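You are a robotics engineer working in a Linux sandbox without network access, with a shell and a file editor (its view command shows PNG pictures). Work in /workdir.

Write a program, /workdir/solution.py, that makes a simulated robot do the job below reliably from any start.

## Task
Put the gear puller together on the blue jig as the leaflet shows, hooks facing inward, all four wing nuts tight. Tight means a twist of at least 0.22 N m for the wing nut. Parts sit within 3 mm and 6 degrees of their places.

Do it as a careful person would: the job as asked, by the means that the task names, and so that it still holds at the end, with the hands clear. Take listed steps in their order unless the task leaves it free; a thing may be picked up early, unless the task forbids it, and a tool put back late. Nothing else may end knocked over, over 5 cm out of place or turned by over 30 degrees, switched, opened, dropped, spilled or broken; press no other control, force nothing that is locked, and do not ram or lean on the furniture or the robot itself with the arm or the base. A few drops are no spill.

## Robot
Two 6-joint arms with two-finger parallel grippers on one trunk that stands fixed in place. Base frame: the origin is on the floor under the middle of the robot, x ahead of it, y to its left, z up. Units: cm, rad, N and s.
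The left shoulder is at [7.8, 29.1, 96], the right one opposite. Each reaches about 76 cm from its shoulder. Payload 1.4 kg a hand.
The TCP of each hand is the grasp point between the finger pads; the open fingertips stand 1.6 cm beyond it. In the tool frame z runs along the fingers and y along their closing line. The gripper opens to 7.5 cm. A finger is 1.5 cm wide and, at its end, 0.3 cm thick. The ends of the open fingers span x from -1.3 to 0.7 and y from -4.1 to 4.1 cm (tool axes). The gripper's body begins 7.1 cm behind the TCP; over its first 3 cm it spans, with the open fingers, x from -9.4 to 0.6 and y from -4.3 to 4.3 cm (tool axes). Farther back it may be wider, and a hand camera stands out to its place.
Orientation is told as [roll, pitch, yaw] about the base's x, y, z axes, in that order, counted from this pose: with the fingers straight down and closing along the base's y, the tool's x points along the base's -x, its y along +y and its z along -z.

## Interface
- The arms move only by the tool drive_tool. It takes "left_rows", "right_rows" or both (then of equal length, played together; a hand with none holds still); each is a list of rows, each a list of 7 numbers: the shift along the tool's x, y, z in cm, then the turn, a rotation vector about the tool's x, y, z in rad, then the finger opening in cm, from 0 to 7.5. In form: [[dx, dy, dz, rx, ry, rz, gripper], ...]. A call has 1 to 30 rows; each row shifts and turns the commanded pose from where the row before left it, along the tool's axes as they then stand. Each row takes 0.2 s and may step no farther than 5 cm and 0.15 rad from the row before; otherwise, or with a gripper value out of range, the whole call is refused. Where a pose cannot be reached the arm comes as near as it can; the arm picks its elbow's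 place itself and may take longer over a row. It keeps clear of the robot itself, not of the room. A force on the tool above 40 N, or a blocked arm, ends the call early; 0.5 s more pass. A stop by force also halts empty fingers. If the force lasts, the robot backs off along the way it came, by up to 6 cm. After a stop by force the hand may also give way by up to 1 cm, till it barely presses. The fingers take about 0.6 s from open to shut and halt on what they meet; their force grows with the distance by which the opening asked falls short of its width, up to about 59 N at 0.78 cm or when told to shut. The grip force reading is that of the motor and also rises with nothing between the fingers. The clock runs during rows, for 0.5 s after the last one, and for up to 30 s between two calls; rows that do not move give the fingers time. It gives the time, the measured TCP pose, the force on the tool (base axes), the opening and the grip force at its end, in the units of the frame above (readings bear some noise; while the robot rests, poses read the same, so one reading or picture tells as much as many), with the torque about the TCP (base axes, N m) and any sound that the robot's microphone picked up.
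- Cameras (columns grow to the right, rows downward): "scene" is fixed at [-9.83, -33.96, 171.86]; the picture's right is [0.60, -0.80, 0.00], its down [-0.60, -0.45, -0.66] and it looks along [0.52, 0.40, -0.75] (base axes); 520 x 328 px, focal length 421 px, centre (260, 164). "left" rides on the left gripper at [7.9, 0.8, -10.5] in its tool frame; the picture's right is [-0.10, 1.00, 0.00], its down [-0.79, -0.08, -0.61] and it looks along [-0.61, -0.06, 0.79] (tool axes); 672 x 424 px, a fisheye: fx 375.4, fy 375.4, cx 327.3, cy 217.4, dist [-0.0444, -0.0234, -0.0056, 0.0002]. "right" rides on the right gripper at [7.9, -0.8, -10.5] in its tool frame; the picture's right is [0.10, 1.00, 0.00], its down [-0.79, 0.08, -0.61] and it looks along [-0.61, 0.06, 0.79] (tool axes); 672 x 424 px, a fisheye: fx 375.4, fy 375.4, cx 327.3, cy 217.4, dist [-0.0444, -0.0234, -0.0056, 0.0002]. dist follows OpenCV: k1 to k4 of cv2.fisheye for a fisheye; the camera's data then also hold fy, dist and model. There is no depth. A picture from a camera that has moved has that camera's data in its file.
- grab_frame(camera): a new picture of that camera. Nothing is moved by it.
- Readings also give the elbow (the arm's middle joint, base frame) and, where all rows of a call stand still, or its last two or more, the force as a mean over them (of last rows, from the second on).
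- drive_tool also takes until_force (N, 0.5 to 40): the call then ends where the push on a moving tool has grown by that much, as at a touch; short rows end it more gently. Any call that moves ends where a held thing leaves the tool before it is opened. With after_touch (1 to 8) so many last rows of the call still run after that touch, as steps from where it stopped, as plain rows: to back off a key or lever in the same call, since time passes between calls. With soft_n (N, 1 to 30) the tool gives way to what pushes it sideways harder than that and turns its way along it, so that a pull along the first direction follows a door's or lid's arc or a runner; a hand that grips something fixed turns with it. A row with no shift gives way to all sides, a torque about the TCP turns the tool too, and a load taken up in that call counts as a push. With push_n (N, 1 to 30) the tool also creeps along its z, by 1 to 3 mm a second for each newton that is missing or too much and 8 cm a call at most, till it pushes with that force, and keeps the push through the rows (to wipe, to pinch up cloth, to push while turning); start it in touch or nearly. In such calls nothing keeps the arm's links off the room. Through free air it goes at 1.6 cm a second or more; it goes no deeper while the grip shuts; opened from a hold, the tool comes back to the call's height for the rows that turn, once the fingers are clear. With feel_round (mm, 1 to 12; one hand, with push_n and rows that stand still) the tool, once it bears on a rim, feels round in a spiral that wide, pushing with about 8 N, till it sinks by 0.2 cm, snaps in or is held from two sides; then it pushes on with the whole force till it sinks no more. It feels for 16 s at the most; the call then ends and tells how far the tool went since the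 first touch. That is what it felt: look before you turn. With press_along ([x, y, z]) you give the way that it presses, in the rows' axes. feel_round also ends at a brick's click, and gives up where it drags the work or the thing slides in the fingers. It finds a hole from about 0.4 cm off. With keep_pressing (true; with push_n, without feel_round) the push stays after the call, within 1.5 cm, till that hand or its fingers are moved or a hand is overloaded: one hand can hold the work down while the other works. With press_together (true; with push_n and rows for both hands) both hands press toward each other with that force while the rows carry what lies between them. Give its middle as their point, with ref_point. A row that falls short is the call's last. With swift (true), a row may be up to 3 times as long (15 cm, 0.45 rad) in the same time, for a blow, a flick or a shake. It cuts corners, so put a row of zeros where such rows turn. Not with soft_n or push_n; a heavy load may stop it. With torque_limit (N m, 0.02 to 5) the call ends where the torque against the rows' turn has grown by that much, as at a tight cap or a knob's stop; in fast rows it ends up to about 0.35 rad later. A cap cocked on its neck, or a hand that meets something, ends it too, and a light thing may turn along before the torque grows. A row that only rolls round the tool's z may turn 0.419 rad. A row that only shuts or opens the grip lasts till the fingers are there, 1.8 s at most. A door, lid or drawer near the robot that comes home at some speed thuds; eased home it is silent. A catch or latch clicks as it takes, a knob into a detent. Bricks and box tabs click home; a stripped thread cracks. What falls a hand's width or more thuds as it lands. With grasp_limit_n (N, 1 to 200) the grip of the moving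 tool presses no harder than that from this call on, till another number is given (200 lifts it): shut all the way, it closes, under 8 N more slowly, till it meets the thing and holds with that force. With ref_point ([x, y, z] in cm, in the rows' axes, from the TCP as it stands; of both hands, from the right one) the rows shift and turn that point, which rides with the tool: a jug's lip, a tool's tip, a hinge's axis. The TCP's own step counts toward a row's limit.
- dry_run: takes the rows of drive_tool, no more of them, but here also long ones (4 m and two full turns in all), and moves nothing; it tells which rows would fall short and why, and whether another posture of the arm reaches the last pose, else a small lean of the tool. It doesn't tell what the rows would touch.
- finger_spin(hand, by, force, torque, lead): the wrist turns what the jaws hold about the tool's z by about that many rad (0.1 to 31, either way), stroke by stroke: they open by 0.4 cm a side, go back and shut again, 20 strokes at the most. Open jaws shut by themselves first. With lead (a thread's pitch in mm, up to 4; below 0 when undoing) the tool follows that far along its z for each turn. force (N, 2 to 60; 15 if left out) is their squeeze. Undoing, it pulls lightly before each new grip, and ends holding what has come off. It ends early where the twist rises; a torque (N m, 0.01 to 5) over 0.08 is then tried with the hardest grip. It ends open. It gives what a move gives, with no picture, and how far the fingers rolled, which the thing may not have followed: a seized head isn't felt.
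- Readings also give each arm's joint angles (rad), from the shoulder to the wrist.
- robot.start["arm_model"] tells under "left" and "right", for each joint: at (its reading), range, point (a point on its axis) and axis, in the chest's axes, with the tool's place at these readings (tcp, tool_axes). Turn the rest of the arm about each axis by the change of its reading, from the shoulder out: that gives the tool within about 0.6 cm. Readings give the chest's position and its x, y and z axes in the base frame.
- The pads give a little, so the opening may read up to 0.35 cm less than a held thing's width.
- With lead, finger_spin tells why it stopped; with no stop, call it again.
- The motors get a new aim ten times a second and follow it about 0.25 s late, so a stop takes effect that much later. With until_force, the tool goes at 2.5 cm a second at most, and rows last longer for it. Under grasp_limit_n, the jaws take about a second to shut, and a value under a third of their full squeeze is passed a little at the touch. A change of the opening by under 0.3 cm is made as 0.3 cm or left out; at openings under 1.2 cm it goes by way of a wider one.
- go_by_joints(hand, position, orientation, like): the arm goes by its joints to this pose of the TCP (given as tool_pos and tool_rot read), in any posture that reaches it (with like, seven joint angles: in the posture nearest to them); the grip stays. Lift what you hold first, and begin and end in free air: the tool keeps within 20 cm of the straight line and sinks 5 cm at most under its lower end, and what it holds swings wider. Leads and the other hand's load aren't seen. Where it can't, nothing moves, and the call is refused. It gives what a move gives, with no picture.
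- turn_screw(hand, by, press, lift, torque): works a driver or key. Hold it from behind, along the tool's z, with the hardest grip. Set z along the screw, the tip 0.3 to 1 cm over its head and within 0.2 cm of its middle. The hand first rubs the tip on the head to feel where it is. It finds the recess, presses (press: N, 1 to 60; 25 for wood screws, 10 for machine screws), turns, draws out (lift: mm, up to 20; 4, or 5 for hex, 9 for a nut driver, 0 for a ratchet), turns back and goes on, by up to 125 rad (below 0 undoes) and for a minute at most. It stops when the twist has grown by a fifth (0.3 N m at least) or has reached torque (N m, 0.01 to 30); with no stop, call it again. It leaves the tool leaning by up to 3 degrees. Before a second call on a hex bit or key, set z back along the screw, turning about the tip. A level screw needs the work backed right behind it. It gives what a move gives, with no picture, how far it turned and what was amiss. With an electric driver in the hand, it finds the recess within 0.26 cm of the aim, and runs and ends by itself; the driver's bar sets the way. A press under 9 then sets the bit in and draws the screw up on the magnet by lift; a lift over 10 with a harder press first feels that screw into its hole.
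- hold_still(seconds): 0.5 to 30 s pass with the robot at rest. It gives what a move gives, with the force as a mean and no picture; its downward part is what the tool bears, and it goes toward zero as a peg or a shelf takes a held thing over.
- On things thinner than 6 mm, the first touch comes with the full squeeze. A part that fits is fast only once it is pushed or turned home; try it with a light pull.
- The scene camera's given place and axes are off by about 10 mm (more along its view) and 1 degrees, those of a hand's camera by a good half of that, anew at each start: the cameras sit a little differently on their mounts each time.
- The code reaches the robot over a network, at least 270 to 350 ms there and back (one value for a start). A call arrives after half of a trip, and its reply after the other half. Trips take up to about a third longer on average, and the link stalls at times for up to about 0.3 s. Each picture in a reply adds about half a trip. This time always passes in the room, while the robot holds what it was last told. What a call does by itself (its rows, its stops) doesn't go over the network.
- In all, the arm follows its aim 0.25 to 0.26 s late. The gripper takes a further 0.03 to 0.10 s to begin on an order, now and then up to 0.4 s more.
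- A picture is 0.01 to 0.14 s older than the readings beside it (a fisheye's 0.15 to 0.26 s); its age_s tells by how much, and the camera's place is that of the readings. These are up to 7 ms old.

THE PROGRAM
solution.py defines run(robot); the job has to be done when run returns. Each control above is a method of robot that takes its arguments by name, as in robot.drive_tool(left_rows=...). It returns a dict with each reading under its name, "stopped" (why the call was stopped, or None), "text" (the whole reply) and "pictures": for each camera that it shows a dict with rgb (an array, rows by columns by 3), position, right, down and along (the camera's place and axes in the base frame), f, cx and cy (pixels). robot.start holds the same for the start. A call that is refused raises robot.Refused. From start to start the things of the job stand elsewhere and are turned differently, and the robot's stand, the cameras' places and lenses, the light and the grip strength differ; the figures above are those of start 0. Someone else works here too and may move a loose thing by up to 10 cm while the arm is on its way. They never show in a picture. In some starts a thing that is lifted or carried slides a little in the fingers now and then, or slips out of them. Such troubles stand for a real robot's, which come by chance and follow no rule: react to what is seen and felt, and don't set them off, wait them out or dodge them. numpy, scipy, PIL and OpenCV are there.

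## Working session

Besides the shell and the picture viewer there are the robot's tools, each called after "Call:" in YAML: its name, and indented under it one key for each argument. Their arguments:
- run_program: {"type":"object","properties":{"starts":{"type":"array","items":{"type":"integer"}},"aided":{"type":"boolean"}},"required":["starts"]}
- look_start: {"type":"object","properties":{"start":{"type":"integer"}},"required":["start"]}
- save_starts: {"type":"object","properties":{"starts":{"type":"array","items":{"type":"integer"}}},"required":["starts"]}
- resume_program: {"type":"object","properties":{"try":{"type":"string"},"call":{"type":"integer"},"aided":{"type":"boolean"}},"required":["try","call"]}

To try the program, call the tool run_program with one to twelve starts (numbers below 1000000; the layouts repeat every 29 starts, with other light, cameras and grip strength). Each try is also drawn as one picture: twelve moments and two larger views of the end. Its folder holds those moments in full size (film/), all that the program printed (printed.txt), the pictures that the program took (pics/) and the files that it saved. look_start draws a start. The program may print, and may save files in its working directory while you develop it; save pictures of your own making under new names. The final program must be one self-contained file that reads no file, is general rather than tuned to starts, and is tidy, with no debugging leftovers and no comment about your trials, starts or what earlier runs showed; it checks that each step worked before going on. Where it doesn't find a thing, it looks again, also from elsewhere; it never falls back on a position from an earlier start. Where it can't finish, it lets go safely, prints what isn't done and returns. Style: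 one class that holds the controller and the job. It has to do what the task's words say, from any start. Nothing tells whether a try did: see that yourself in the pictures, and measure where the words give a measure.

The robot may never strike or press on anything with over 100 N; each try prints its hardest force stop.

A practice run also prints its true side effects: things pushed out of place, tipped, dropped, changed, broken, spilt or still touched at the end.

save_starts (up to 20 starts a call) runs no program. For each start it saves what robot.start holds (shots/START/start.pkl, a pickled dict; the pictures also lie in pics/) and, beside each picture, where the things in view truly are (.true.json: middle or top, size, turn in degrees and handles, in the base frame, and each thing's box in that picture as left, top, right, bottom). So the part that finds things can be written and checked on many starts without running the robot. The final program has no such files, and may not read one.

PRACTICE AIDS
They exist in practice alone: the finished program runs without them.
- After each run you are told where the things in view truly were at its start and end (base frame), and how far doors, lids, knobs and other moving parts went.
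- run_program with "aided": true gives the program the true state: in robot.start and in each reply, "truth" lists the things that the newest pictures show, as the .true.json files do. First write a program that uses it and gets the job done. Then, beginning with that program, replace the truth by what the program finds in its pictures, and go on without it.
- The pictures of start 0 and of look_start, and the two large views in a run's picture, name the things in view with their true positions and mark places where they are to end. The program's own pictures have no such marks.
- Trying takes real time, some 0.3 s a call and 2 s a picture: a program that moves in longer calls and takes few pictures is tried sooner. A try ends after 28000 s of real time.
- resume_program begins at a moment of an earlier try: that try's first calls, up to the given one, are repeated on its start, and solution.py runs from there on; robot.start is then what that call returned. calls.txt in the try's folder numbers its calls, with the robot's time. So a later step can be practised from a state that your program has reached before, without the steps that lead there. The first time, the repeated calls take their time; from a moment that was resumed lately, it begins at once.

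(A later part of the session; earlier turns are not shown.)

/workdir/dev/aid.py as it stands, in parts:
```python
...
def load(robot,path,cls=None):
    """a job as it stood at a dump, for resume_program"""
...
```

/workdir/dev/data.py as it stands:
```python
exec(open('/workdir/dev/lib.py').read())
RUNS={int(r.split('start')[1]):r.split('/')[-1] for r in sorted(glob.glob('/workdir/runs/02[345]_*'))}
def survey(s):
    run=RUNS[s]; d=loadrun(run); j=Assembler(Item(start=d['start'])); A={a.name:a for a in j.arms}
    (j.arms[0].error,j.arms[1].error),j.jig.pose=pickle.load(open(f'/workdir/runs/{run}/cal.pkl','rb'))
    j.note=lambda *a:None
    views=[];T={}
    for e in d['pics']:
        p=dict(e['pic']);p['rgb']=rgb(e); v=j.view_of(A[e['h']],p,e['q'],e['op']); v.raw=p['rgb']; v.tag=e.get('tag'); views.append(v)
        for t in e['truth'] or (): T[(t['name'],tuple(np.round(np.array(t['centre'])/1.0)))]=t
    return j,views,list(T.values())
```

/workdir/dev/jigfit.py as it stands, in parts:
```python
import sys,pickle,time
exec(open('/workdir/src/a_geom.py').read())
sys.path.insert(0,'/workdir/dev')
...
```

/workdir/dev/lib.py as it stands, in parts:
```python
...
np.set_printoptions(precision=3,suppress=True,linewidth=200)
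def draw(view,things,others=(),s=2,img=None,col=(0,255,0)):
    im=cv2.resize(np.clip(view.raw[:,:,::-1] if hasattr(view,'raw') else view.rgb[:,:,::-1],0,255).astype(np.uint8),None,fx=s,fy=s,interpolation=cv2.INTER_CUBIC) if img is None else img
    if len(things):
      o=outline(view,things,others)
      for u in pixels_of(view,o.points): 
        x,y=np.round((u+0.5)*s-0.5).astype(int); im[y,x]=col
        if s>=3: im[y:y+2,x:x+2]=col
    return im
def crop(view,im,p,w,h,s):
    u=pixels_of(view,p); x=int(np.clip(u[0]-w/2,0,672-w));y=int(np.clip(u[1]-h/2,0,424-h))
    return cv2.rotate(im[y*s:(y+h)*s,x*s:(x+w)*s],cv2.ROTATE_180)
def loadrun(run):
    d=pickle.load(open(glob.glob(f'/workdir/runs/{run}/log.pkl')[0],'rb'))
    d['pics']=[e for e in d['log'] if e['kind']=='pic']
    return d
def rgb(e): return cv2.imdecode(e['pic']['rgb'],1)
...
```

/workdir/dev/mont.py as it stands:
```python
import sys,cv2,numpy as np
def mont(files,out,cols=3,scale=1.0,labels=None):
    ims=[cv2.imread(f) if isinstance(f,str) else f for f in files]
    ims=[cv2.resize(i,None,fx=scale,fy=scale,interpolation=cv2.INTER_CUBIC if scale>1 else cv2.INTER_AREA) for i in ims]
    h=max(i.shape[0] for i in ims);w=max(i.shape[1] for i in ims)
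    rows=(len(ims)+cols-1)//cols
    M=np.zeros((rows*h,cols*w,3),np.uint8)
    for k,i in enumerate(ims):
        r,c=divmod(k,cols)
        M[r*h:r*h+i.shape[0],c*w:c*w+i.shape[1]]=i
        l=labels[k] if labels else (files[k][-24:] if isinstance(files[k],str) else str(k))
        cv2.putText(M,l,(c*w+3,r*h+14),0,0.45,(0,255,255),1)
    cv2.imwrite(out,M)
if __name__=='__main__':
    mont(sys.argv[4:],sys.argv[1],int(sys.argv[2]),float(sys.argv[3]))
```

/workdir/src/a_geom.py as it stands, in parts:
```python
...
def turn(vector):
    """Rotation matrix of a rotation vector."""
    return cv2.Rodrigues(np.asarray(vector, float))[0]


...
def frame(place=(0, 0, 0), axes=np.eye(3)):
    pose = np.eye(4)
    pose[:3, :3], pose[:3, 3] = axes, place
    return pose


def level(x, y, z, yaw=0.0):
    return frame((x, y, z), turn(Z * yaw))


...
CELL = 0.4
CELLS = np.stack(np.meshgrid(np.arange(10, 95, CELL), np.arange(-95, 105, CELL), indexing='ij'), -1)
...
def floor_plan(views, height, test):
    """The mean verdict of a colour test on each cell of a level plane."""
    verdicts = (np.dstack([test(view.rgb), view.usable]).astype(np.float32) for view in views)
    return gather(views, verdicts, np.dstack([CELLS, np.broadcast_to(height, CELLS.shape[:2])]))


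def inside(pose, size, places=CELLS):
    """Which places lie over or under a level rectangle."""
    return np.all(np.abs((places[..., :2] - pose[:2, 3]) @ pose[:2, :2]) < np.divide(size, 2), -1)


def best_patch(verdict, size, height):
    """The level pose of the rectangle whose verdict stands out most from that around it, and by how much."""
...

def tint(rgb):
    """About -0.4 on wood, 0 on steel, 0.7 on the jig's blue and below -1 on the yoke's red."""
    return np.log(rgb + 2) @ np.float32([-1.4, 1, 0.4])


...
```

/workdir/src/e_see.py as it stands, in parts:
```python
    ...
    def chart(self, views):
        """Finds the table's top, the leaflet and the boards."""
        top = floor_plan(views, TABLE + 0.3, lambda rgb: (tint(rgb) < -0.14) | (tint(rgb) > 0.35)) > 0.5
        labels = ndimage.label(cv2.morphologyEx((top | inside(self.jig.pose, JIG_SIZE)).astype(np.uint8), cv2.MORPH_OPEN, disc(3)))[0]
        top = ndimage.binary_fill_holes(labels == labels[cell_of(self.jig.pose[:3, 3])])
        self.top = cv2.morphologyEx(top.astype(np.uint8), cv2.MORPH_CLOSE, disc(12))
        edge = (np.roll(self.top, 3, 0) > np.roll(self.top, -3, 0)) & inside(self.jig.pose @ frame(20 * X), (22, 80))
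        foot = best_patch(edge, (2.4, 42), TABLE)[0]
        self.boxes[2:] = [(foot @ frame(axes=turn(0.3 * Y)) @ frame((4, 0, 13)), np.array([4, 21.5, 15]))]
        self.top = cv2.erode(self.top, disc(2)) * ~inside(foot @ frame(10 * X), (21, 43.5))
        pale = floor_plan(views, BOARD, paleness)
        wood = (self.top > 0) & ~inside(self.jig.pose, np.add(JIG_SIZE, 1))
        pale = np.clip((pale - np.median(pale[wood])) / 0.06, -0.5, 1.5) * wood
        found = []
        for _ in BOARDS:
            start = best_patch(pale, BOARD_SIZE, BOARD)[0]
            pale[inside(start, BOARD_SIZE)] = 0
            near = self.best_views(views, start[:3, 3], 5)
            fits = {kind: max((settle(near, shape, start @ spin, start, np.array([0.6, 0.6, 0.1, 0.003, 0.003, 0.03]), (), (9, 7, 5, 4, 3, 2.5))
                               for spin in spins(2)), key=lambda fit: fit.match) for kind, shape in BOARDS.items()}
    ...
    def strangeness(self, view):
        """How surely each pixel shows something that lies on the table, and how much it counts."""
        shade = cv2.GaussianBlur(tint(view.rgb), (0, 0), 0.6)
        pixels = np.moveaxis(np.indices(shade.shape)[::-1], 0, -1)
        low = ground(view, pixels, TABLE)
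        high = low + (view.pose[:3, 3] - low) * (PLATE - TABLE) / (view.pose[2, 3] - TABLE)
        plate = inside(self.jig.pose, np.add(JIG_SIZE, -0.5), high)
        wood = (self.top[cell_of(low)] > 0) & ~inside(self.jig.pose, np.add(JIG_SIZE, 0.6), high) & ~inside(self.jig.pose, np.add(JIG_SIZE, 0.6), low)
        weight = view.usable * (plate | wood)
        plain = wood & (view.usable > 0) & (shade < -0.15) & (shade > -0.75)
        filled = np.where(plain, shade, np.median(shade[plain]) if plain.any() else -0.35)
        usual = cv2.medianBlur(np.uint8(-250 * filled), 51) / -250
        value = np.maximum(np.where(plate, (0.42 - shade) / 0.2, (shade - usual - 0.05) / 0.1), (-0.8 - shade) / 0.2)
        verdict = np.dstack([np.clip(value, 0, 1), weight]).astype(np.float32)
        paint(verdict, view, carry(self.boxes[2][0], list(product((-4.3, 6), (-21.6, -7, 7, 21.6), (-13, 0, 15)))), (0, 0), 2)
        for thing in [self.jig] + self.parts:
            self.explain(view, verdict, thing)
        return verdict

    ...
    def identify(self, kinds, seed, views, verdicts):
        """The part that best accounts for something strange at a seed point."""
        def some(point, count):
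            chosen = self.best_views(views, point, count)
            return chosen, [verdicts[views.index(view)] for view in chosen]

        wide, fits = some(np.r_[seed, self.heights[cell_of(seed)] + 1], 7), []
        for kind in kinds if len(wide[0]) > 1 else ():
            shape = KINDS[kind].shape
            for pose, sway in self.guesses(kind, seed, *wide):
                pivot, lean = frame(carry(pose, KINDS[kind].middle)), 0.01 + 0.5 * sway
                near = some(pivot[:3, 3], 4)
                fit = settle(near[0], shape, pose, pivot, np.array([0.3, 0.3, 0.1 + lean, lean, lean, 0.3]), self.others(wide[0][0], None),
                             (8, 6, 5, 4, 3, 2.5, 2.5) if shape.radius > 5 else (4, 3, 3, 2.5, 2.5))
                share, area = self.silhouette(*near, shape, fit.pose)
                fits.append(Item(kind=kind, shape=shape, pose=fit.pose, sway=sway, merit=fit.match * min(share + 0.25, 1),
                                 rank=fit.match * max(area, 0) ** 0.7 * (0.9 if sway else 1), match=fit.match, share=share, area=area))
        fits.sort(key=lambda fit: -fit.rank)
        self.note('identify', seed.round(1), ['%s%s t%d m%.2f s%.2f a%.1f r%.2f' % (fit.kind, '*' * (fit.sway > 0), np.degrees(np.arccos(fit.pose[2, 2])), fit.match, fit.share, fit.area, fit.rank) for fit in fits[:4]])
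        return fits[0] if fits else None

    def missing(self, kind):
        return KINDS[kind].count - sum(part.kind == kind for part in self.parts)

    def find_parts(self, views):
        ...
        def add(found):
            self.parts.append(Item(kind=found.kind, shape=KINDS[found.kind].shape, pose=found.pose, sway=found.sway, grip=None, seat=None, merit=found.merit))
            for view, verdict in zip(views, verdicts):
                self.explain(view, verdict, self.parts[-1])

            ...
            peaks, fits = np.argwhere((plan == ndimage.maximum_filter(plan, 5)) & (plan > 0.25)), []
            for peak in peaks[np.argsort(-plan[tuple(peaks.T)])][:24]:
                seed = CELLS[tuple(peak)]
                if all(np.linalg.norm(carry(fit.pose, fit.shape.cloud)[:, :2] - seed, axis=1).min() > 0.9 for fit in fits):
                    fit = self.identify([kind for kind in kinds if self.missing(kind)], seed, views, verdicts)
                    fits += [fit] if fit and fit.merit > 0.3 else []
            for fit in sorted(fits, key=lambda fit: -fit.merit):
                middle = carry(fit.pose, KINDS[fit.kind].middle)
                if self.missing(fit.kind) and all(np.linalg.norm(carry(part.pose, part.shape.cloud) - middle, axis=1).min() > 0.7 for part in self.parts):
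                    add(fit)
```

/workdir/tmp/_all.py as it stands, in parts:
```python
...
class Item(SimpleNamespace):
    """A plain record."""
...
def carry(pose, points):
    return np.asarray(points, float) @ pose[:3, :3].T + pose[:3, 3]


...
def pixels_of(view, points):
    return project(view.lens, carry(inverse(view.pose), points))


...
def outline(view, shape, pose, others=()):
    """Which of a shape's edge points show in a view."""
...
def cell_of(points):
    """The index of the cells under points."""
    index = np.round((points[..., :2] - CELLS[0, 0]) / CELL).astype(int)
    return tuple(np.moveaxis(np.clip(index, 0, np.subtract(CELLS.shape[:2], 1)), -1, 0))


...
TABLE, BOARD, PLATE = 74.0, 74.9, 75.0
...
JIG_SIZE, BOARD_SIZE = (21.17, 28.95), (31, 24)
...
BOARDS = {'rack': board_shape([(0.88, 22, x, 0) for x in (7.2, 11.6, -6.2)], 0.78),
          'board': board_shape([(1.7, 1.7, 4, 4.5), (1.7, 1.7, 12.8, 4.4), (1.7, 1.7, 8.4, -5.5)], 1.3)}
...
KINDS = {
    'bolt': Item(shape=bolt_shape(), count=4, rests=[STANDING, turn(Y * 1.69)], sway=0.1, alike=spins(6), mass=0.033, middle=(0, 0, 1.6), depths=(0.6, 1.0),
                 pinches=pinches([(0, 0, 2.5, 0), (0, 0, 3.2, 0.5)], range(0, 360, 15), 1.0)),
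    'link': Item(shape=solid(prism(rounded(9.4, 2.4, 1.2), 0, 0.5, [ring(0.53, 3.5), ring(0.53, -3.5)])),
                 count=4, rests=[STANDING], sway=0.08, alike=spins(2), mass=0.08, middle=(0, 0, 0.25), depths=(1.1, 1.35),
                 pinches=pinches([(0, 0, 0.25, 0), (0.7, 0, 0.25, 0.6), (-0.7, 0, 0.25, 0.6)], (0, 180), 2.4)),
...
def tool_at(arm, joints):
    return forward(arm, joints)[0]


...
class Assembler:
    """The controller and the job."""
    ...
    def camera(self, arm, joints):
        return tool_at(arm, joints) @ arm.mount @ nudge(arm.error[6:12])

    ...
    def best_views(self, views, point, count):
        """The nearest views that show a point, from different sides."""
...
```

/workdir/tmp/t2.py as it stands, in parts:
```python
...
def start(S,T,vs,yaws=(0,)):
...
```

```bash
cd /workdir; cat > tmp/tops.py <<'E'
exec(open('/workdir/dev/lib.py').read())
import os
ims=[]
for s in (0,15,20,23,25,26):
    d=pickle.load(open(f'/workdir/tmp/det{s}.pkl','rb'))
    im=cv2.imread(f'/workdir/tmp/det{s}.png'); c=d['fixtures'][0][:3,3]; sc=0.125
    xs,ys=np.arange(c[0]+32,c[0]-28,-sc),np.arange(c[1]+56,c[1]-62,-sc)
    cells=np.stack(np.meshgrid(xs,ys,indexing='ij'),-1)
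    m=d['top'][cell_of(cells)]>0
    im[~m]=(im[~m]*0.6+np.array([100,0,0])).astype(np.uint8)
    ims.append(im)
mont(ims,'/workdir/tmp/a.png',2,0.9,[str(s) for s in (0,15,20,23,25,26)])
E
python3 tmp/tops.py
```

```text
(no output)
```

View /workdir/tmp/a.png

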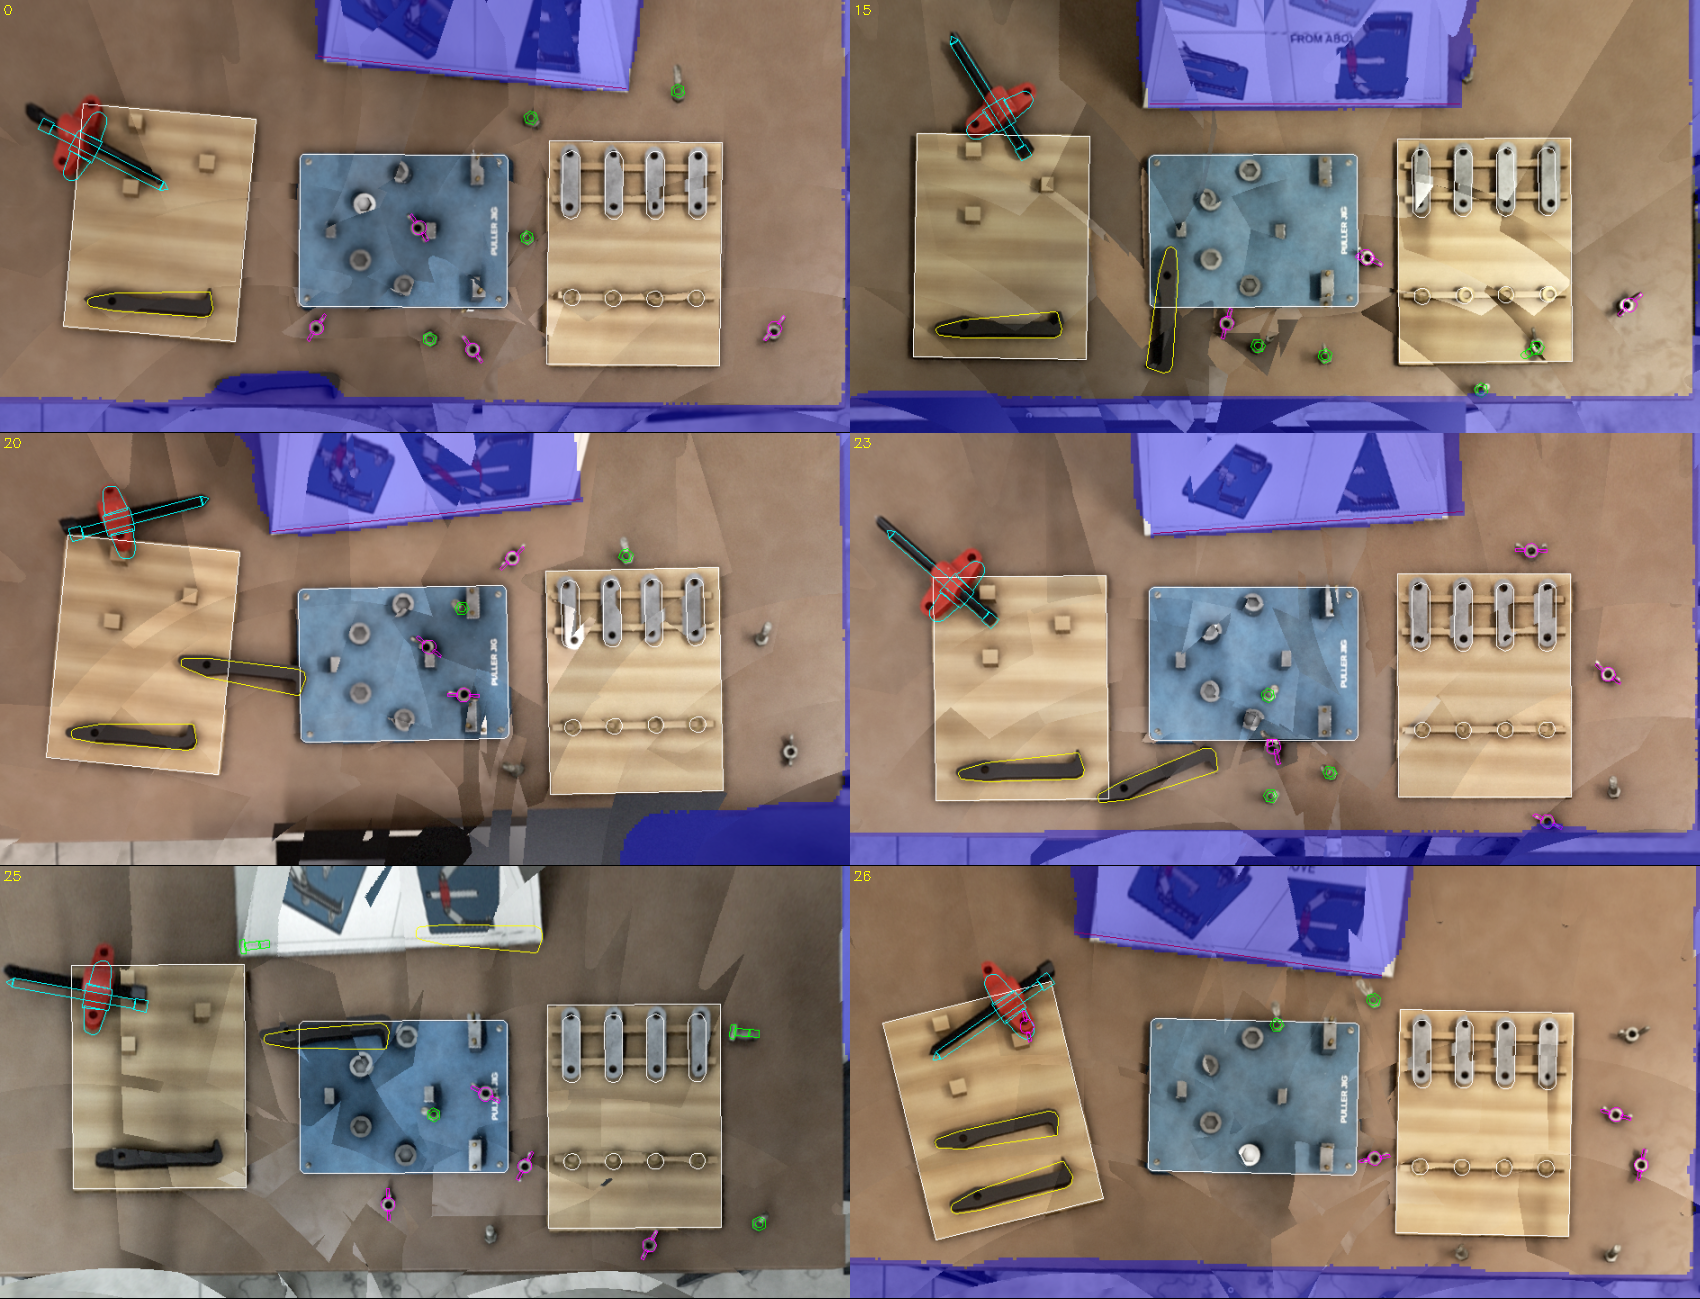

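```bash
cd /workdir; python3 - <<'E'
import re
s=open('src/e_see.py').read()
a=s.index("        top = floor_plan(views, TABLE + 0.3"); b=s.index("        pale = floor_plan(views, BOARD")
s=s[:a]+'''        colours = np.dstack([floor_plan(views, TABLE, lambda rgb: np.log(rgb[..., k] + 2)) for k in range(3)])
        step = np.minimum(np.linalg.norm(np.roll(colours, 1, 0) - np.roll(colours, -1, 0), axis=-1), 0.5)
        edge = best_line(step * inside(self.jig.pose @ frame(-24 * X), (16, 110)))
        wood = floor_plan(views, TABLE + 0.2, lambda rgb: (tint(rgb) < -0.14) | (tint(rgb) > 0.35))
        step = (np.roll(wood, 3, 0) - np.roll(wood, -3, 0)).clip(0) * inside(self.jig.pose @ frame(20 * X), (20, 80))
        foot = best_patch(step, (2.4, 42), TABLE)[0]
        self.boxes[2:] = [(foot @ frame(axes=turn(0.3 * Y)) @ frame((4, 0, 13)), np.array([4, 21.2, 15]))]
        self.top = ((CELLS - edge[:2, 3]) @ edge[:2, 0] > 0.5) & inside(self.jig.pose, (68, 119)) & ~inside(foot @ frame(10 * X), (21, 42.6))
'''+s[b:]
s=s.replace("wood = (self.top > 0) & ~inside(self.jig.pose, np.add(JIG_SIZE, 1))","wood = self.top & ~inside(self.jig.pose, np.add(JIG_SIZE, 1))")
s=s.replace("wood = (self.top[cell_of(low)] > 0) &","wood = self.top[cell_of(low)] &")
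s=s.replace("list(product((-4.3, 6), (-21.6, -7, 7, 21.6), (-13, 0, 15)))","list(product((-4.3, 0), (-21.2, -7, 7, 21.2), (-13, 0, 15)))")
open('src/e_see.py','w').write(s)
s=open('src/a_geom.py').read()
s=s.replace('''def tint(rgb):''','''def best_line(verdict):
    """A level pose on the line, running about along y, over which a verdict adds up to most."""
    options = []
    for yaw in np.radians(np.arange(-12, 12.1, 0.5)):
        sums = np.bincount(np.round(CELLS @ (np.cos(yaw), np.sin(yaw)) / CELL + 100).astype(int).ravel(), verdict.ravel())
        sums = ndimage.gaussian_filter1d(sums, 1)
        options.append((level(0, 0, 0, yaw) @ frame(X * (sums.argmax() - 100) * CELL), sums.max()))
    return max(options, key=lambda option: option[1])[0]


def tint(rgb):''')
open('src/a_geom.py','w').write(s)
E
export OMP_NUM_THREADS=1; (python3 dev/det.py 0 15 20 > tmp/o1.txt &  python3 dev/det.py 23 25 26 > tmp/o2.txt; wait); cat tmp/o1.txt tmp/o2.txt; python3 tmp/tops.py
```

```text
0: t 3+21 n40 boards [[0.51, 0.54], [0.3, 0.59]] missing {}
   bolt:0.72,0.63,0.55,0.55 link:0.65,0.83,0.80,0.79 washer:0.60,0.58,0.68,0.68 nut:0.69,0.59,0.58,0.42 jaw:0.67,0.50 yoke:0.72
15: t 3+27 n38 boards [[0.56, 0.62], [0.35, 0.73]] missing {'bolt': 2, 'nut': 1}
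   ?? bolt [19.8, -51.4, 76.0] t0 d=9.9 tilt=33.851086465412536
   ?? bolt [24.6, -29.8, 76.0] t0 d=28.8 tilt=33.851086465412536
   ?? bolt [26.0, -20.5, 76.0] t0 d=38.1 tilt=33.851086465412536
   bolt:0.55,0.40 link:0.72,0.64,0.61,0.59 washer:0.73,0.68,0.69,0.66 nut:0.53,0.52,0.40 jaw:0.72,0.66 yoke:0.72
20: t 3+24 n39 boards [[0.62, 0.63], [0.28, 0.57]] missing {}
   bolt:0.65,0.60,0.56,0.47 link:0.77,0.77,0.80,0.79 washer:0.65,0.57,0.63,0.60 nut:0.72,0.68,0.64,0.50 jaw:0.66,0.61 yoke:0.62
23: t 3+23 n39 boards [[0.51, 0.56], [0.28, 0.52]] missing {'bolt': 1}
   ?? bolt [24.4, -30.0, 76.0] t0 d=39.6 tilt=0.12192843161210858
   bolt:0.60,0.56,0.53 link:0.69,0.84,0.82,0.76 washer:0.63,0.65,0.69,0.69 nut:0.70,0.66,0.64,0.50 jaw:0.65,0.58 yoke:0.70
25: t 3+21 n38 boards [[0.52, 0.55], [0.34, 0.63]] missing {}
   bolt:0.61,0.61,0.54,0.53 link:0.57,0.63,0.67,0.70 washer:0.60,0.62,0.62,0.63 nut:0.68,0.67,0.63,0.60 jaw:0.57,0.56 yoke:0.70
26: t 3+31 n38 boards [[0.64, 0.66], [0.36, 0.65]] missing {}
   ?? yoke [57.0, 41.4, 76.6] t2 d=1.2 tilt=14.06570645311547
   bolt:0.61,0.59,0.52,0.49 link:0.49,0.70,0.71,0.77 washer:0.65,0.66,0.74,0.71 nut:0.69,0.67,0.66,0.43 jaw:0.62,0.51 yoke:0.54
```

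View /workdir/tmp/a.png

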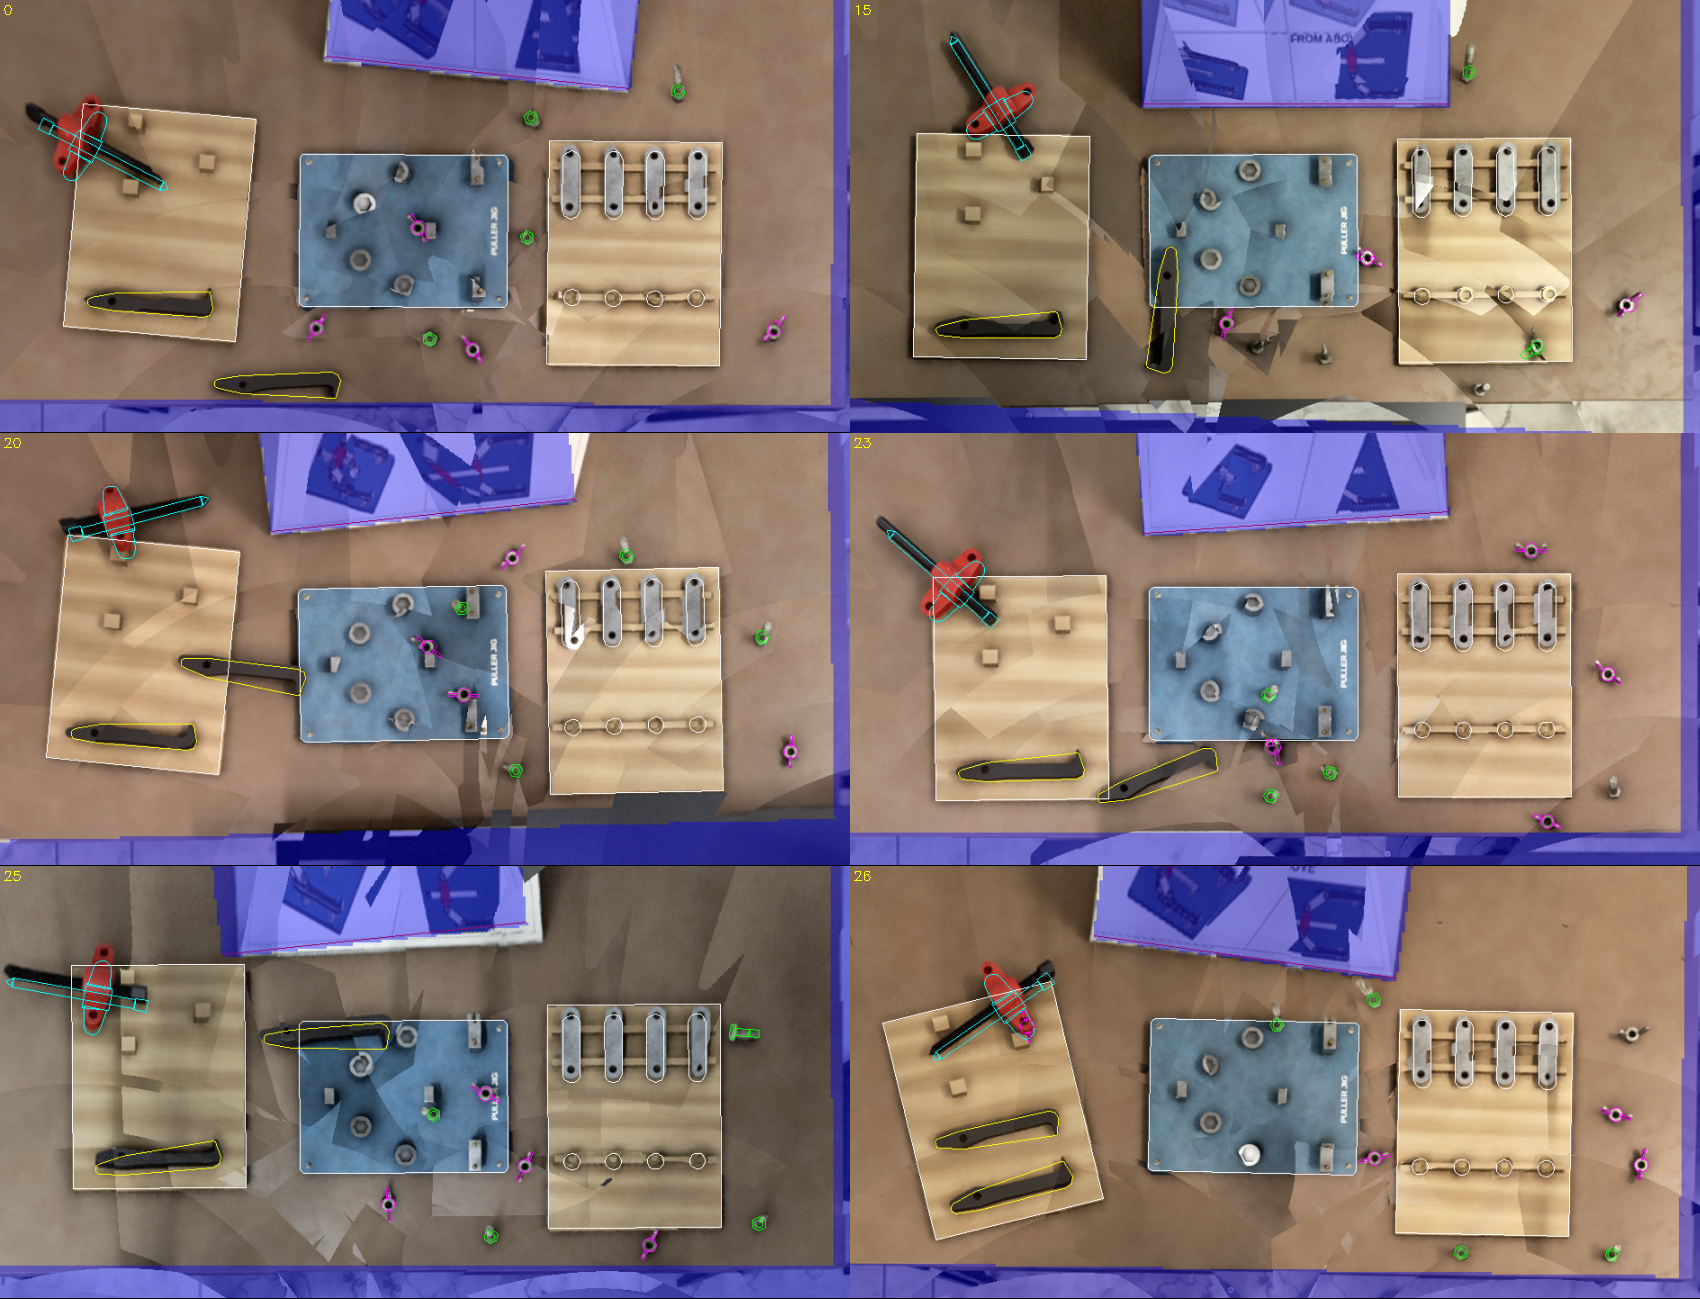

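```bash
cd /workdir; cat > tmp/plans.py <<'E'
exec(open('/workdir/dev/data.py').read())
ims=[]
for s in (15,25,20,23):
    j,V,T=survey(s)
    col=np.dstack([floor_plan(V, TABLE, lambda rgb: np.log(rgb[..., k] + 2)) for k in range(3)])
    t=floor_plan(V,TABLE,tint)
    m=inside(j.jig.pose,(40,110))
    print(s,np.median(col[m],0),np.median(t[m]),[a.white for a in j.arms])
    ims+=[np.exp(col).clip(0,255).astype(np.uint8)[::-1,::-1,::-1], cv2.cvtColor(((t+0.7)*250).clip(0,255).astype(np.uint8)[::-1,::-1],cv2.COLOR_GRAY2BGR)]
mont(ims,'/workdir/tmp/a.png',2,1.3,None)
E
python3 tmp/plans.py; python3 dev/det.py 23 | grep -v '\[\]' | tail -14
```

```text
15 [4.567 4.504 4.329] -0.33650994 [array([0.989, 0.961, 1.054], dtype=float32), array([0.938, 0.968, 1.11 ], dtype=float32)]
25 [4.558 4.382 4.165] -0.48869592 [array([1.133, 0.986, 0.907], dtype=float32), array([1.131, 0.992, 0.903], dtype=float32)]
20 [4.763 4.627 4.461] -0.33181238 [array([0.927, 1.045, 1.037], dtype=float32), array([0.981, 1.012, 1.007], dtype=float32)]
23 [4.795 4.662 4.509] -0.31782144 [array([0.977, 1.02 , 1.004], dtype=float32), array([0.915, 1.021, 1.079], dtype=float32)]
identify [24.  17.8] ['bolt t0 m0.56 s0.78 a2.8 r1.14', 'bolt t0 m0.54 s0.78 a2.8 r1.09', 'nut t0 m0.37 s0.59 a1.6 r0.51', 'nut t0 m0.33 s0.59 a1.6 r0.45']
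identify [26.8  9.4] ['bolt t0 m0.55 s0.72 a2.7 r1.10', 'bolt t0 m0.53 s0.72 a2.7 r1.05', 'nut t0 m0.29 s0.50 a1.2 r0.32', 'nut t0 m0.28 s0.49 a1.1 r0.29']
identify [ 19.6 -21. ] ['nut t0 m0.66 s0.51 a1.1 r0.70', 'bolt t96 m0.39 s0.51 a1.0 r0.40', 'nut t122 m0.36 s0.50 a1.1 r0.38', 'nut t0 m0.47 s0.45 a0.7 r0.38']
identify [ 24.  -29.8] ['bolt t0 m0.52 s0.29 a-0.3 r0.00', 'bolt t0 m0.58 s0.30 a-0.2 r0.00', 'nut t0 m0.33 s0.19 a-1.1 r0.00', 'nut t0 m0.29 s0.16 a-1.3 r0.00']
identify [ 42.8 -23.4] ['bolt t96 m0.24 s0.51 a1.1 r0.27', 'bolt t0 m0.22 s0.51 a1.2 r0.25', 'bolt t0 m0.20 s0.51 a1.2 r0.23', 'bolt t96 m0.19 s0.47 a0.9 r0.18']
identify [ 39.6 -23.4] ['bolt t96 m0.19 s0.51 a1.4 r0.24', 'bolt t96 m0.19 s0.47 a0.9 r0.18', 'bolt* t90 m0.17 s0.48 a1.0 r0.15', 'bolt* t83 m0.17 s0.48 a1.0 r0.15']
identify [ 25.6 -29.8] ['bolt t0 m0.54 s0.29 a-0.3 r0.00', 'bolt t0 m0.58 s0.30 a-0.2 r0.00', 'nut t0 m0.33 s0.19 a-1.1 r0.00', 'nut t0 m0.29 s0.16 a-1.3 r0.00']
identify [ 34.  -23.4] ['bolt t0 m0.17 s0.20 a-0.8 r0.00', 'bolt t0 m0.17 s0.21 a-0.8 r0.00', 'bolt* t22 m0.17 s0.24 a-0.6 r0.00', 'bolt* t16 m0.20 s0.26 a-0.4 r0.00']
identify [36.  -0.6] ['bolt t96 m0.12 s0.55 a1.4 r0.15', 'nut t122 m0.08 s0.55 a1.5 r0.11', 'nut t0 m0.08 s0.57 a1.6 r0.11', 'nut* t80 m0.07 s0.59 a1.9 r0.10']
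identify [ 19.6 -38.2] ['bolt t0 m0.04 s0.34 a0.1 r0.01', 'bolt t0 m0.08 s0.28 a-0.3 r0.00']
identify [ 30.  -23.4] ['bolt t0 m0.14 s0.16 a-1.2 r0.00', 'bolt* t39 m0.13 s0.17 a-0.9 r0.00', 'bolt* t31 m0.14 s0.21 a-0.8 r0.00', 'bolt* t72 m0.16 s0.19 a-1.0 r0.00']
identify [30.8 -0.6] ['nut* t123 m0.21 s0.54 a1.2 r0.22', 'bolt* t68 m0.18 s0.56 a1.5 r0.21', 'nut t122 m0.16 s0.53 a1.4 r0.19', 'nut* t151 m0.17 s0.56 a1.3 r0.19']
identify [ 35.2 -38.6] ['bolt t0 m0.02 s0.18 a-0.9 r0.00']
identify [ 18.4 -25. ] ['nut t0 m0.34 s0.52 a1.1 r0.38', 'nut t122 m0.37 s0.45 a0.7 r0.30', 'bolt t0 m0.32 s0.44 a0.7 r0.25', 'bolt t96 m0.28 s0.44 a0.6 r0.19']
```

View /workdir/tmp/a.png

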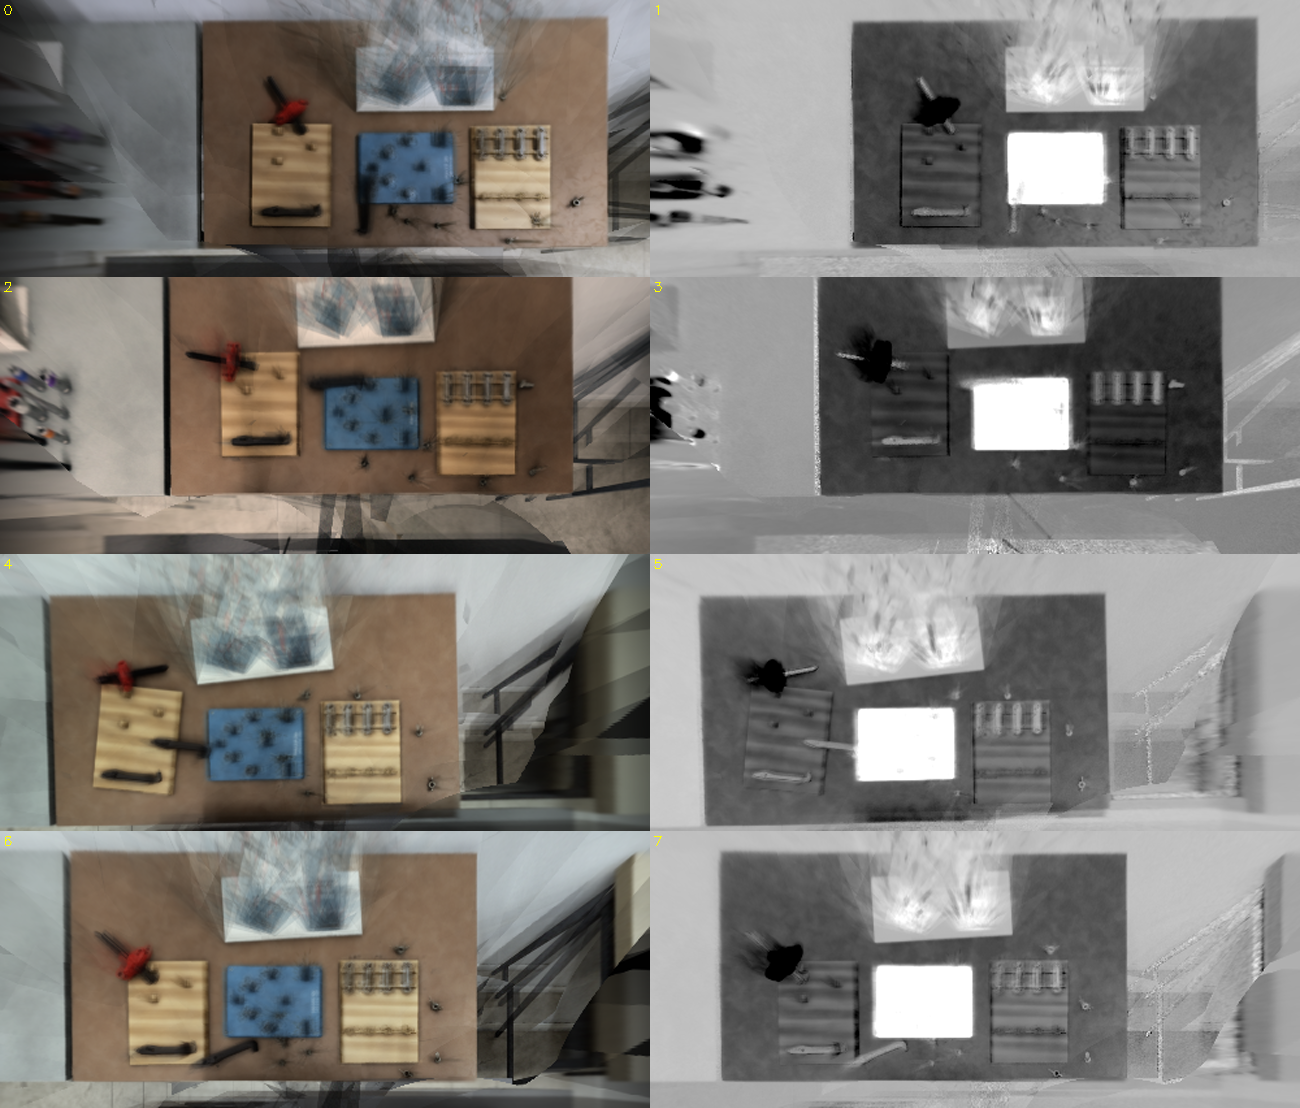

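```bash
cd /workdir; python3 - <<'E'
s=open('src/e_see.py').read()
a=s.index("        colours = np.dstack("); b=s.index("        self.boxes[2:] =")
s=s[:a]+'''        shade = floor_plan(views, TABLE, tint)
        shade = np.clip(shade - np.median(shade[inside(self.jig.pose, (40, 110))]), 0.03, 0.2)
        edge = best_line((np.roll(shade, 2, 0) - np.roll(shade, -2, 0)) * inside(self.jig.pose @ frame(-24 * X), (16, 110)))
        foot = best_patch((np.roll(shade, -3, 0) - np.roll(shade, 3, 0)) * inside(self.jig.pose @ frame(22 * X), (19, 80)) * 6, (2.4, 42), TABLE)[0]
'''+s[b:]
s=s.replace("max(area, 0) ** 0.7","max(area, 0.2) ** 0.7")
s=s.replace("merit=fit.match * min(share + 0.25, 1)","merit=fit.match * min(share + 0.35, 1)")
s=s.replace("if self.missing(fit.kind) and all(np.linalg.norm(carry(part.pose, part.shape.cloud) - middle, axis=1).min() > 0.7 for part in self.parts):",
 "if self.missing(fit.kind) and all(np.linalg.norm((carry(part.pose, part.shape.cloud) - middle) * (1, 1, 0.3), axis=1).min() > 0.7 for part in self.parts):")
open('src/e_see.py','w').write(s)
E
export OMP_NUM_THREADS=1; (python3 dev/det.py 0 1 2 3 4 5 6 7 8 9 10 11 12 13 > tmp/o1.txt &  python3 dev/det.py 14 15 16 17 18 19 20 21 23 25 26 27 28 > tmp/o2.txt; wait); cat tmp/o1.txt tmp/o2.txt | sed 's/link:[^ ]* washer:[^ ]* //'
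```

```text
0: t 3+24 n40 boards [[0.51, 0.54], [0.3, 0.59]] missing {}
   bolt:0.72,0.63,0.56,0.55 nut:0.69,0.65,0.65,0.47 jaw:0.75,0.57 yoke:0.72
1: t 3+23 n38 boards [[0.63, 0.69], [0.36, 0.68]] missing {}
   bolt:0.77,0.70,0.68,0.68 nut:0.71,0.70,0.66,0.65 jaw:0.74,0.71 yoke:0.60
2: t 3+23 n39 boards [[0.6, 0.69], [0.31, 0.57]] missing {}
   bolt:0.75,0.71,0.64,0.43 nut:0.70,0.68,0.66,0.64 jaw:0.82,0.73 yoke:0.75
3: t 3+24 n37 boards [[0.54, 0.62], [0.29, 0.51]] missing {}
   ?? bolt [67.5, -33.7, 76.0] t0 d=4.7 tilt=0.006607368207584732
   bolt:0.70,0.67,0.60,0.57 nut:0.72,0.65,0.57,0.50 jaw:0.79,0.71 yoke:0.57
4: t 3+19 n39 boards [[0.55, 0.58], [0.32, 0.57]] missing {}
   bolt:0.75,0.66,0.62,0.61 nut:0.78,0.77,0.65,0.48 jaw:0.77,0.53 yoke:0.73
5: t 3+22 n39 boards [[0.61, 0.72], [0.35, 0.63]] missing {}
   bolt:0.73,0.69,0.62,0.61 nut:0.68,0.67,0.66,0.38 jaw:0.85,0.64 yoke:0.77
6: t 3+22 n39 boards [[0.61, 0.68], [0.35, 0.66]] missing {}
   bolt:0.72,0.72,0.66,0.66 nut:0.70,0.68,0.66,0.64 jaw:0.71,0.70 yoke:0.73
7: t 3+22 n40 boards [[0.6, 0.65], [0.33, 0.67]] missing {}
   bolt:0.80,0.76,0.71,0.64 nut:0.76,0.75,0.74,0.74 jaw:0.75,0.72 yoke:0.78
8: t 3+28 n39 boards [[0.51, 0.53], [0.31, 0.55]] missing {}
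   bolt:0.72,0.63,0.60,0.54 nut:0.74,0.70,0.67,0.59 jaw:0.72,0.67 yoke:0.73
9: t 3+24 n38 boards [[0.62, 0.6], [0.31, 0.64]] missing {}
   bolt:0.66,0.62,0.60,0.56 nut:0.72,0.72,0.70,0.43 jaw:0.63,0.60 yoke:0.66
10: t 3+25 n37 boards [[0.54, 0.6], [0.38, 0.66]] missing {}
   bolt:0.65,0.64,0.63,0.54 nut:0.68,0.65,0.63,0.41 jaw:0.85,0.62 yoke:0.77
11: t 3+27 n39 boards [[0.65, 0.65], [0.36, 0.69]] missing {}
   bolt:0.69,0.69,0.63,0.61 nut:0.72,0.70,0.68,0.60 jaw:0.69,0.55 yoke:0.75
12: t 3+27 n38 boards [[0.56, 0.51], [0.28, 0.51]] missing {}
   bolt:0.69,0.66,0.66,0.51 nut:0.64,0.62,0.61,0.41 jaw:0.74,0.67 yoke:0.76
13: t 3+25 n36 boards [[0.57, 0.59], [0.25, 0.47]] missing {}
   bolt:0.68,0.62,0.57,0.55 nut:0.66,0.65,0.59,0.56 jaw:0.55,0.50 yoke:0.60
14: t 3+22 n38 boards [[0.62, 0.67], [0.32, 0.55]] missing {}
   bolt:0.80,0.71,0.68,0.64 nut:0.78,0.74,0.65,0.63 jaw:0.73,0.61 yoke:0.71
15: t 3+29 n38 boards [[0.56, 0.62], [0.35, 0.73]] missing {'nut': 1}
   ?? bolt [26.0, -20.5, 76.0] t0 d=9.3 tilt=0.035463094621459156
   bolt:0.60,0.59,0.58,0.45 nut:0.56,0.52,0.42 jaw:0.77,0.75 yoke:0.72
16: t 3+29 n38 boards [[0.58, 0.6], [0.33, 0.63]] missing {}
   bolt:0.74,0.69,0.54,0.52 nut:0.70,0.64,0.63,0.61 jaw:0.65,0.56 yoke:0.67
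17: t 3+19 n39 boards [[0.67, 0.71], [0.37, 0.67]] missing {}
   bolt:0.68,0.64,0.61,0.57 nut:0.79,0.67,0.41,0.40 jaw:0.74,0.71 yoke:0.69
18: t 3+22 n38 boards [[0.63, 0.6], [0.33, 0.58]] missing {}
   bolt:0.69,0.61,0.56,0.52 nut:0.78,0.76,0.75,0.72 jaw:0.71,0.55 yoke:0.50
19: t 3+23 n35 boards [[0.56, 0.56], [0.28, 0.53]] missing {}
   bolt:0.69,0.66,0.56,0.48 nut:0.69,0.68,0.56,0.49 jaw:0.60,0.54 yoke:0.58
20: t 3+27 n39 boards [[0.62, 0.63], [0.28, 0.57]] missing {}
   bolt:0.67,0.65,0.56,0.53 nut:0.72,0.68,0.64,0.57 jaw:0.75,0.69 yoke:0.62
21: t 3+22 n38 boards [[0.59, 0.57], [0.31, 0.52]] missing {}
   bolt:0.63,0.63,0.52,0.51 nut:0.78,0.72,0.66,0.60 jaw:0.66,0.54 yoke:0.61
23: t 3+26 n39 boards [[0.51, 0.56], [0.28, 0.52]] missing {}
   bolt:0.60,0.56,0.55,0.37 nut:0.73,0.72,0.64,0.57 jaw:0.73,0.65 yoke:0.70
25: t 3+24 n38 boards [[0.52, 0.55], [0.34, 0.63]] missing {}
   bolt:0.61,0.61,0.54,0.53 nut:0.68,0.67,0.63,0.60 jaw:0.64,0.62 yoke:0.70
26: t 3+36 n38 boards [[0.64, 0.66], [0.36, 0.65]] missing {}
   ?? yoke [57.0, 41.4, 76.6] t2 d=1.2 tilt=14.06570645311547
   bolt:0.62,0.60,0.59,0.56 nut:0.76,0.74,0.71,0.34 jaw:0.71,0.58 yoke:0.54
27: t 3+24 n39 boards [[0.61, 0.62], [0.34, 0.67]] missing {}
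   bolt:0.66,0.64,0.57,0.54 nut:0.75,0.74,0.73,0.65 jaw:0.82,0.71 yoke:0.78
28: t 3+26 n38 boards [[0.61, 0.66], [0.31, 0.61]] missing {}
   bolt:0.60,0.60,0.59,0.58 nut:0.79,0.72,0.57,0.54 jaw:0.73,0.68 yoke:0.67
```

```bash
cd /workdir; python3 - <<'E'
s=open('dev/lib.py').read()
a=s.index("def draw("); b=s.index("def crop(")
s=s[:a]+'''def draw(view,things,others=(),s=2,img=None,col=(0,255,0)):
    im=cv2.resize(np.clip(view.raw[:,:,::-1] if hasattr(view,'raw') else view.rgb[:,:,::-1],0,255).astype(np.uint8),None,fx=s,fy=s,interpolation=cv2.INTER_CUBIC) if img is None else img
    for shape,pose in things:
      for u in pixels_of(view,carry(pose,shape.points[outline(view,shape,pose,others)])):
        x,y=np.round((u+0.5)*s-0.5).astype(int); im[y,x]=col
        if s>=3: im[y:y+2,x:x+2]=col
    return im
'''+s[b:]
open('dev/lib.py','w').write(s)
s=open('dev/data.py').read()
s+='''def job(s,views=False):
    """a job with the detector's saved findings"""
    if views: j,V,T=survey(s)
    else: j=Assembler(Item(start=pickle.load(open(f'/workdir/shots/{s}/start.pkl','rb')))) if 0 else Assembler(Item(start=loadrun(RUNS[s])['start'])); V=None
    d=pickle.load(open(f'/workdir/tmp/det{s}.pkl','rb')); j.note=lambda *a:None
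    for a,e in zip(j.arms,d['errors']): a.error=e
    j.jig.pose=d['fixtures'][0]; j.fixtures[1:]=[Item(kind=k,shape=sh,pose=p) for (k,sh),p in zip(BOARDS.items(),d['fixtures'][1:])]
    j.parts=[Item(kind=k,shape=KINDS[k].shape,pose=p,sway=w,grip=None,seat=None) for k,p,w in d['parts']]
    j.boxes,j.top,j.heights=d['boxes'],d['top'],d['heights']
    for v in V or (): v.pose,v.tool=j.camera(v.arm,v.joints),tool_at(v.arm,v.joints)
    return (j,V) if views else j
'''
open('dev/data.py','w').write(s)
E
cat > tmp/weak.py <<'E'
exec(open('/workdir/dev/data.py').read())
ims=[];L=[]
for s,k,n in [(0,'nut',1),(2,'bolt',1),(4,'nut',1),(5,'nut',1),(9,'nut',1),(10,'nut',1),(12,'nut',1),(15,'bolt',1),(15,'nut',1),(17,'nut',2),(19,'nut',1),(19,'bolt',1),(26,'nut',1),(26,'yoke',1),(18,'yoke',1)]:
    j,V=job(s,True)
    for p in [p for p in j.parts if p.kind==k][-n:]:
        for v in j.best_views(V,p.pose[:3,3],2):
            w=100 if k!='yoke' else 300
            ims.append(cv2.resize(crop(v,draw(v,[(p.shape,p.pose)],s=3 if w==100 else 1),p.pose[:3,3]+Z,w,w,3 if w==100 else 1),(210,210),interpolation=cv2.INTER_AREA)); L.append(f'{s} {k} t{np.degrees(np.arccos(p.pose[2,2])):.0f}')
mont(ims,'/workdir/tmp/a.png',8,1,L)
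E
python3 tmp/weak.py
```

```text
(no output)
```

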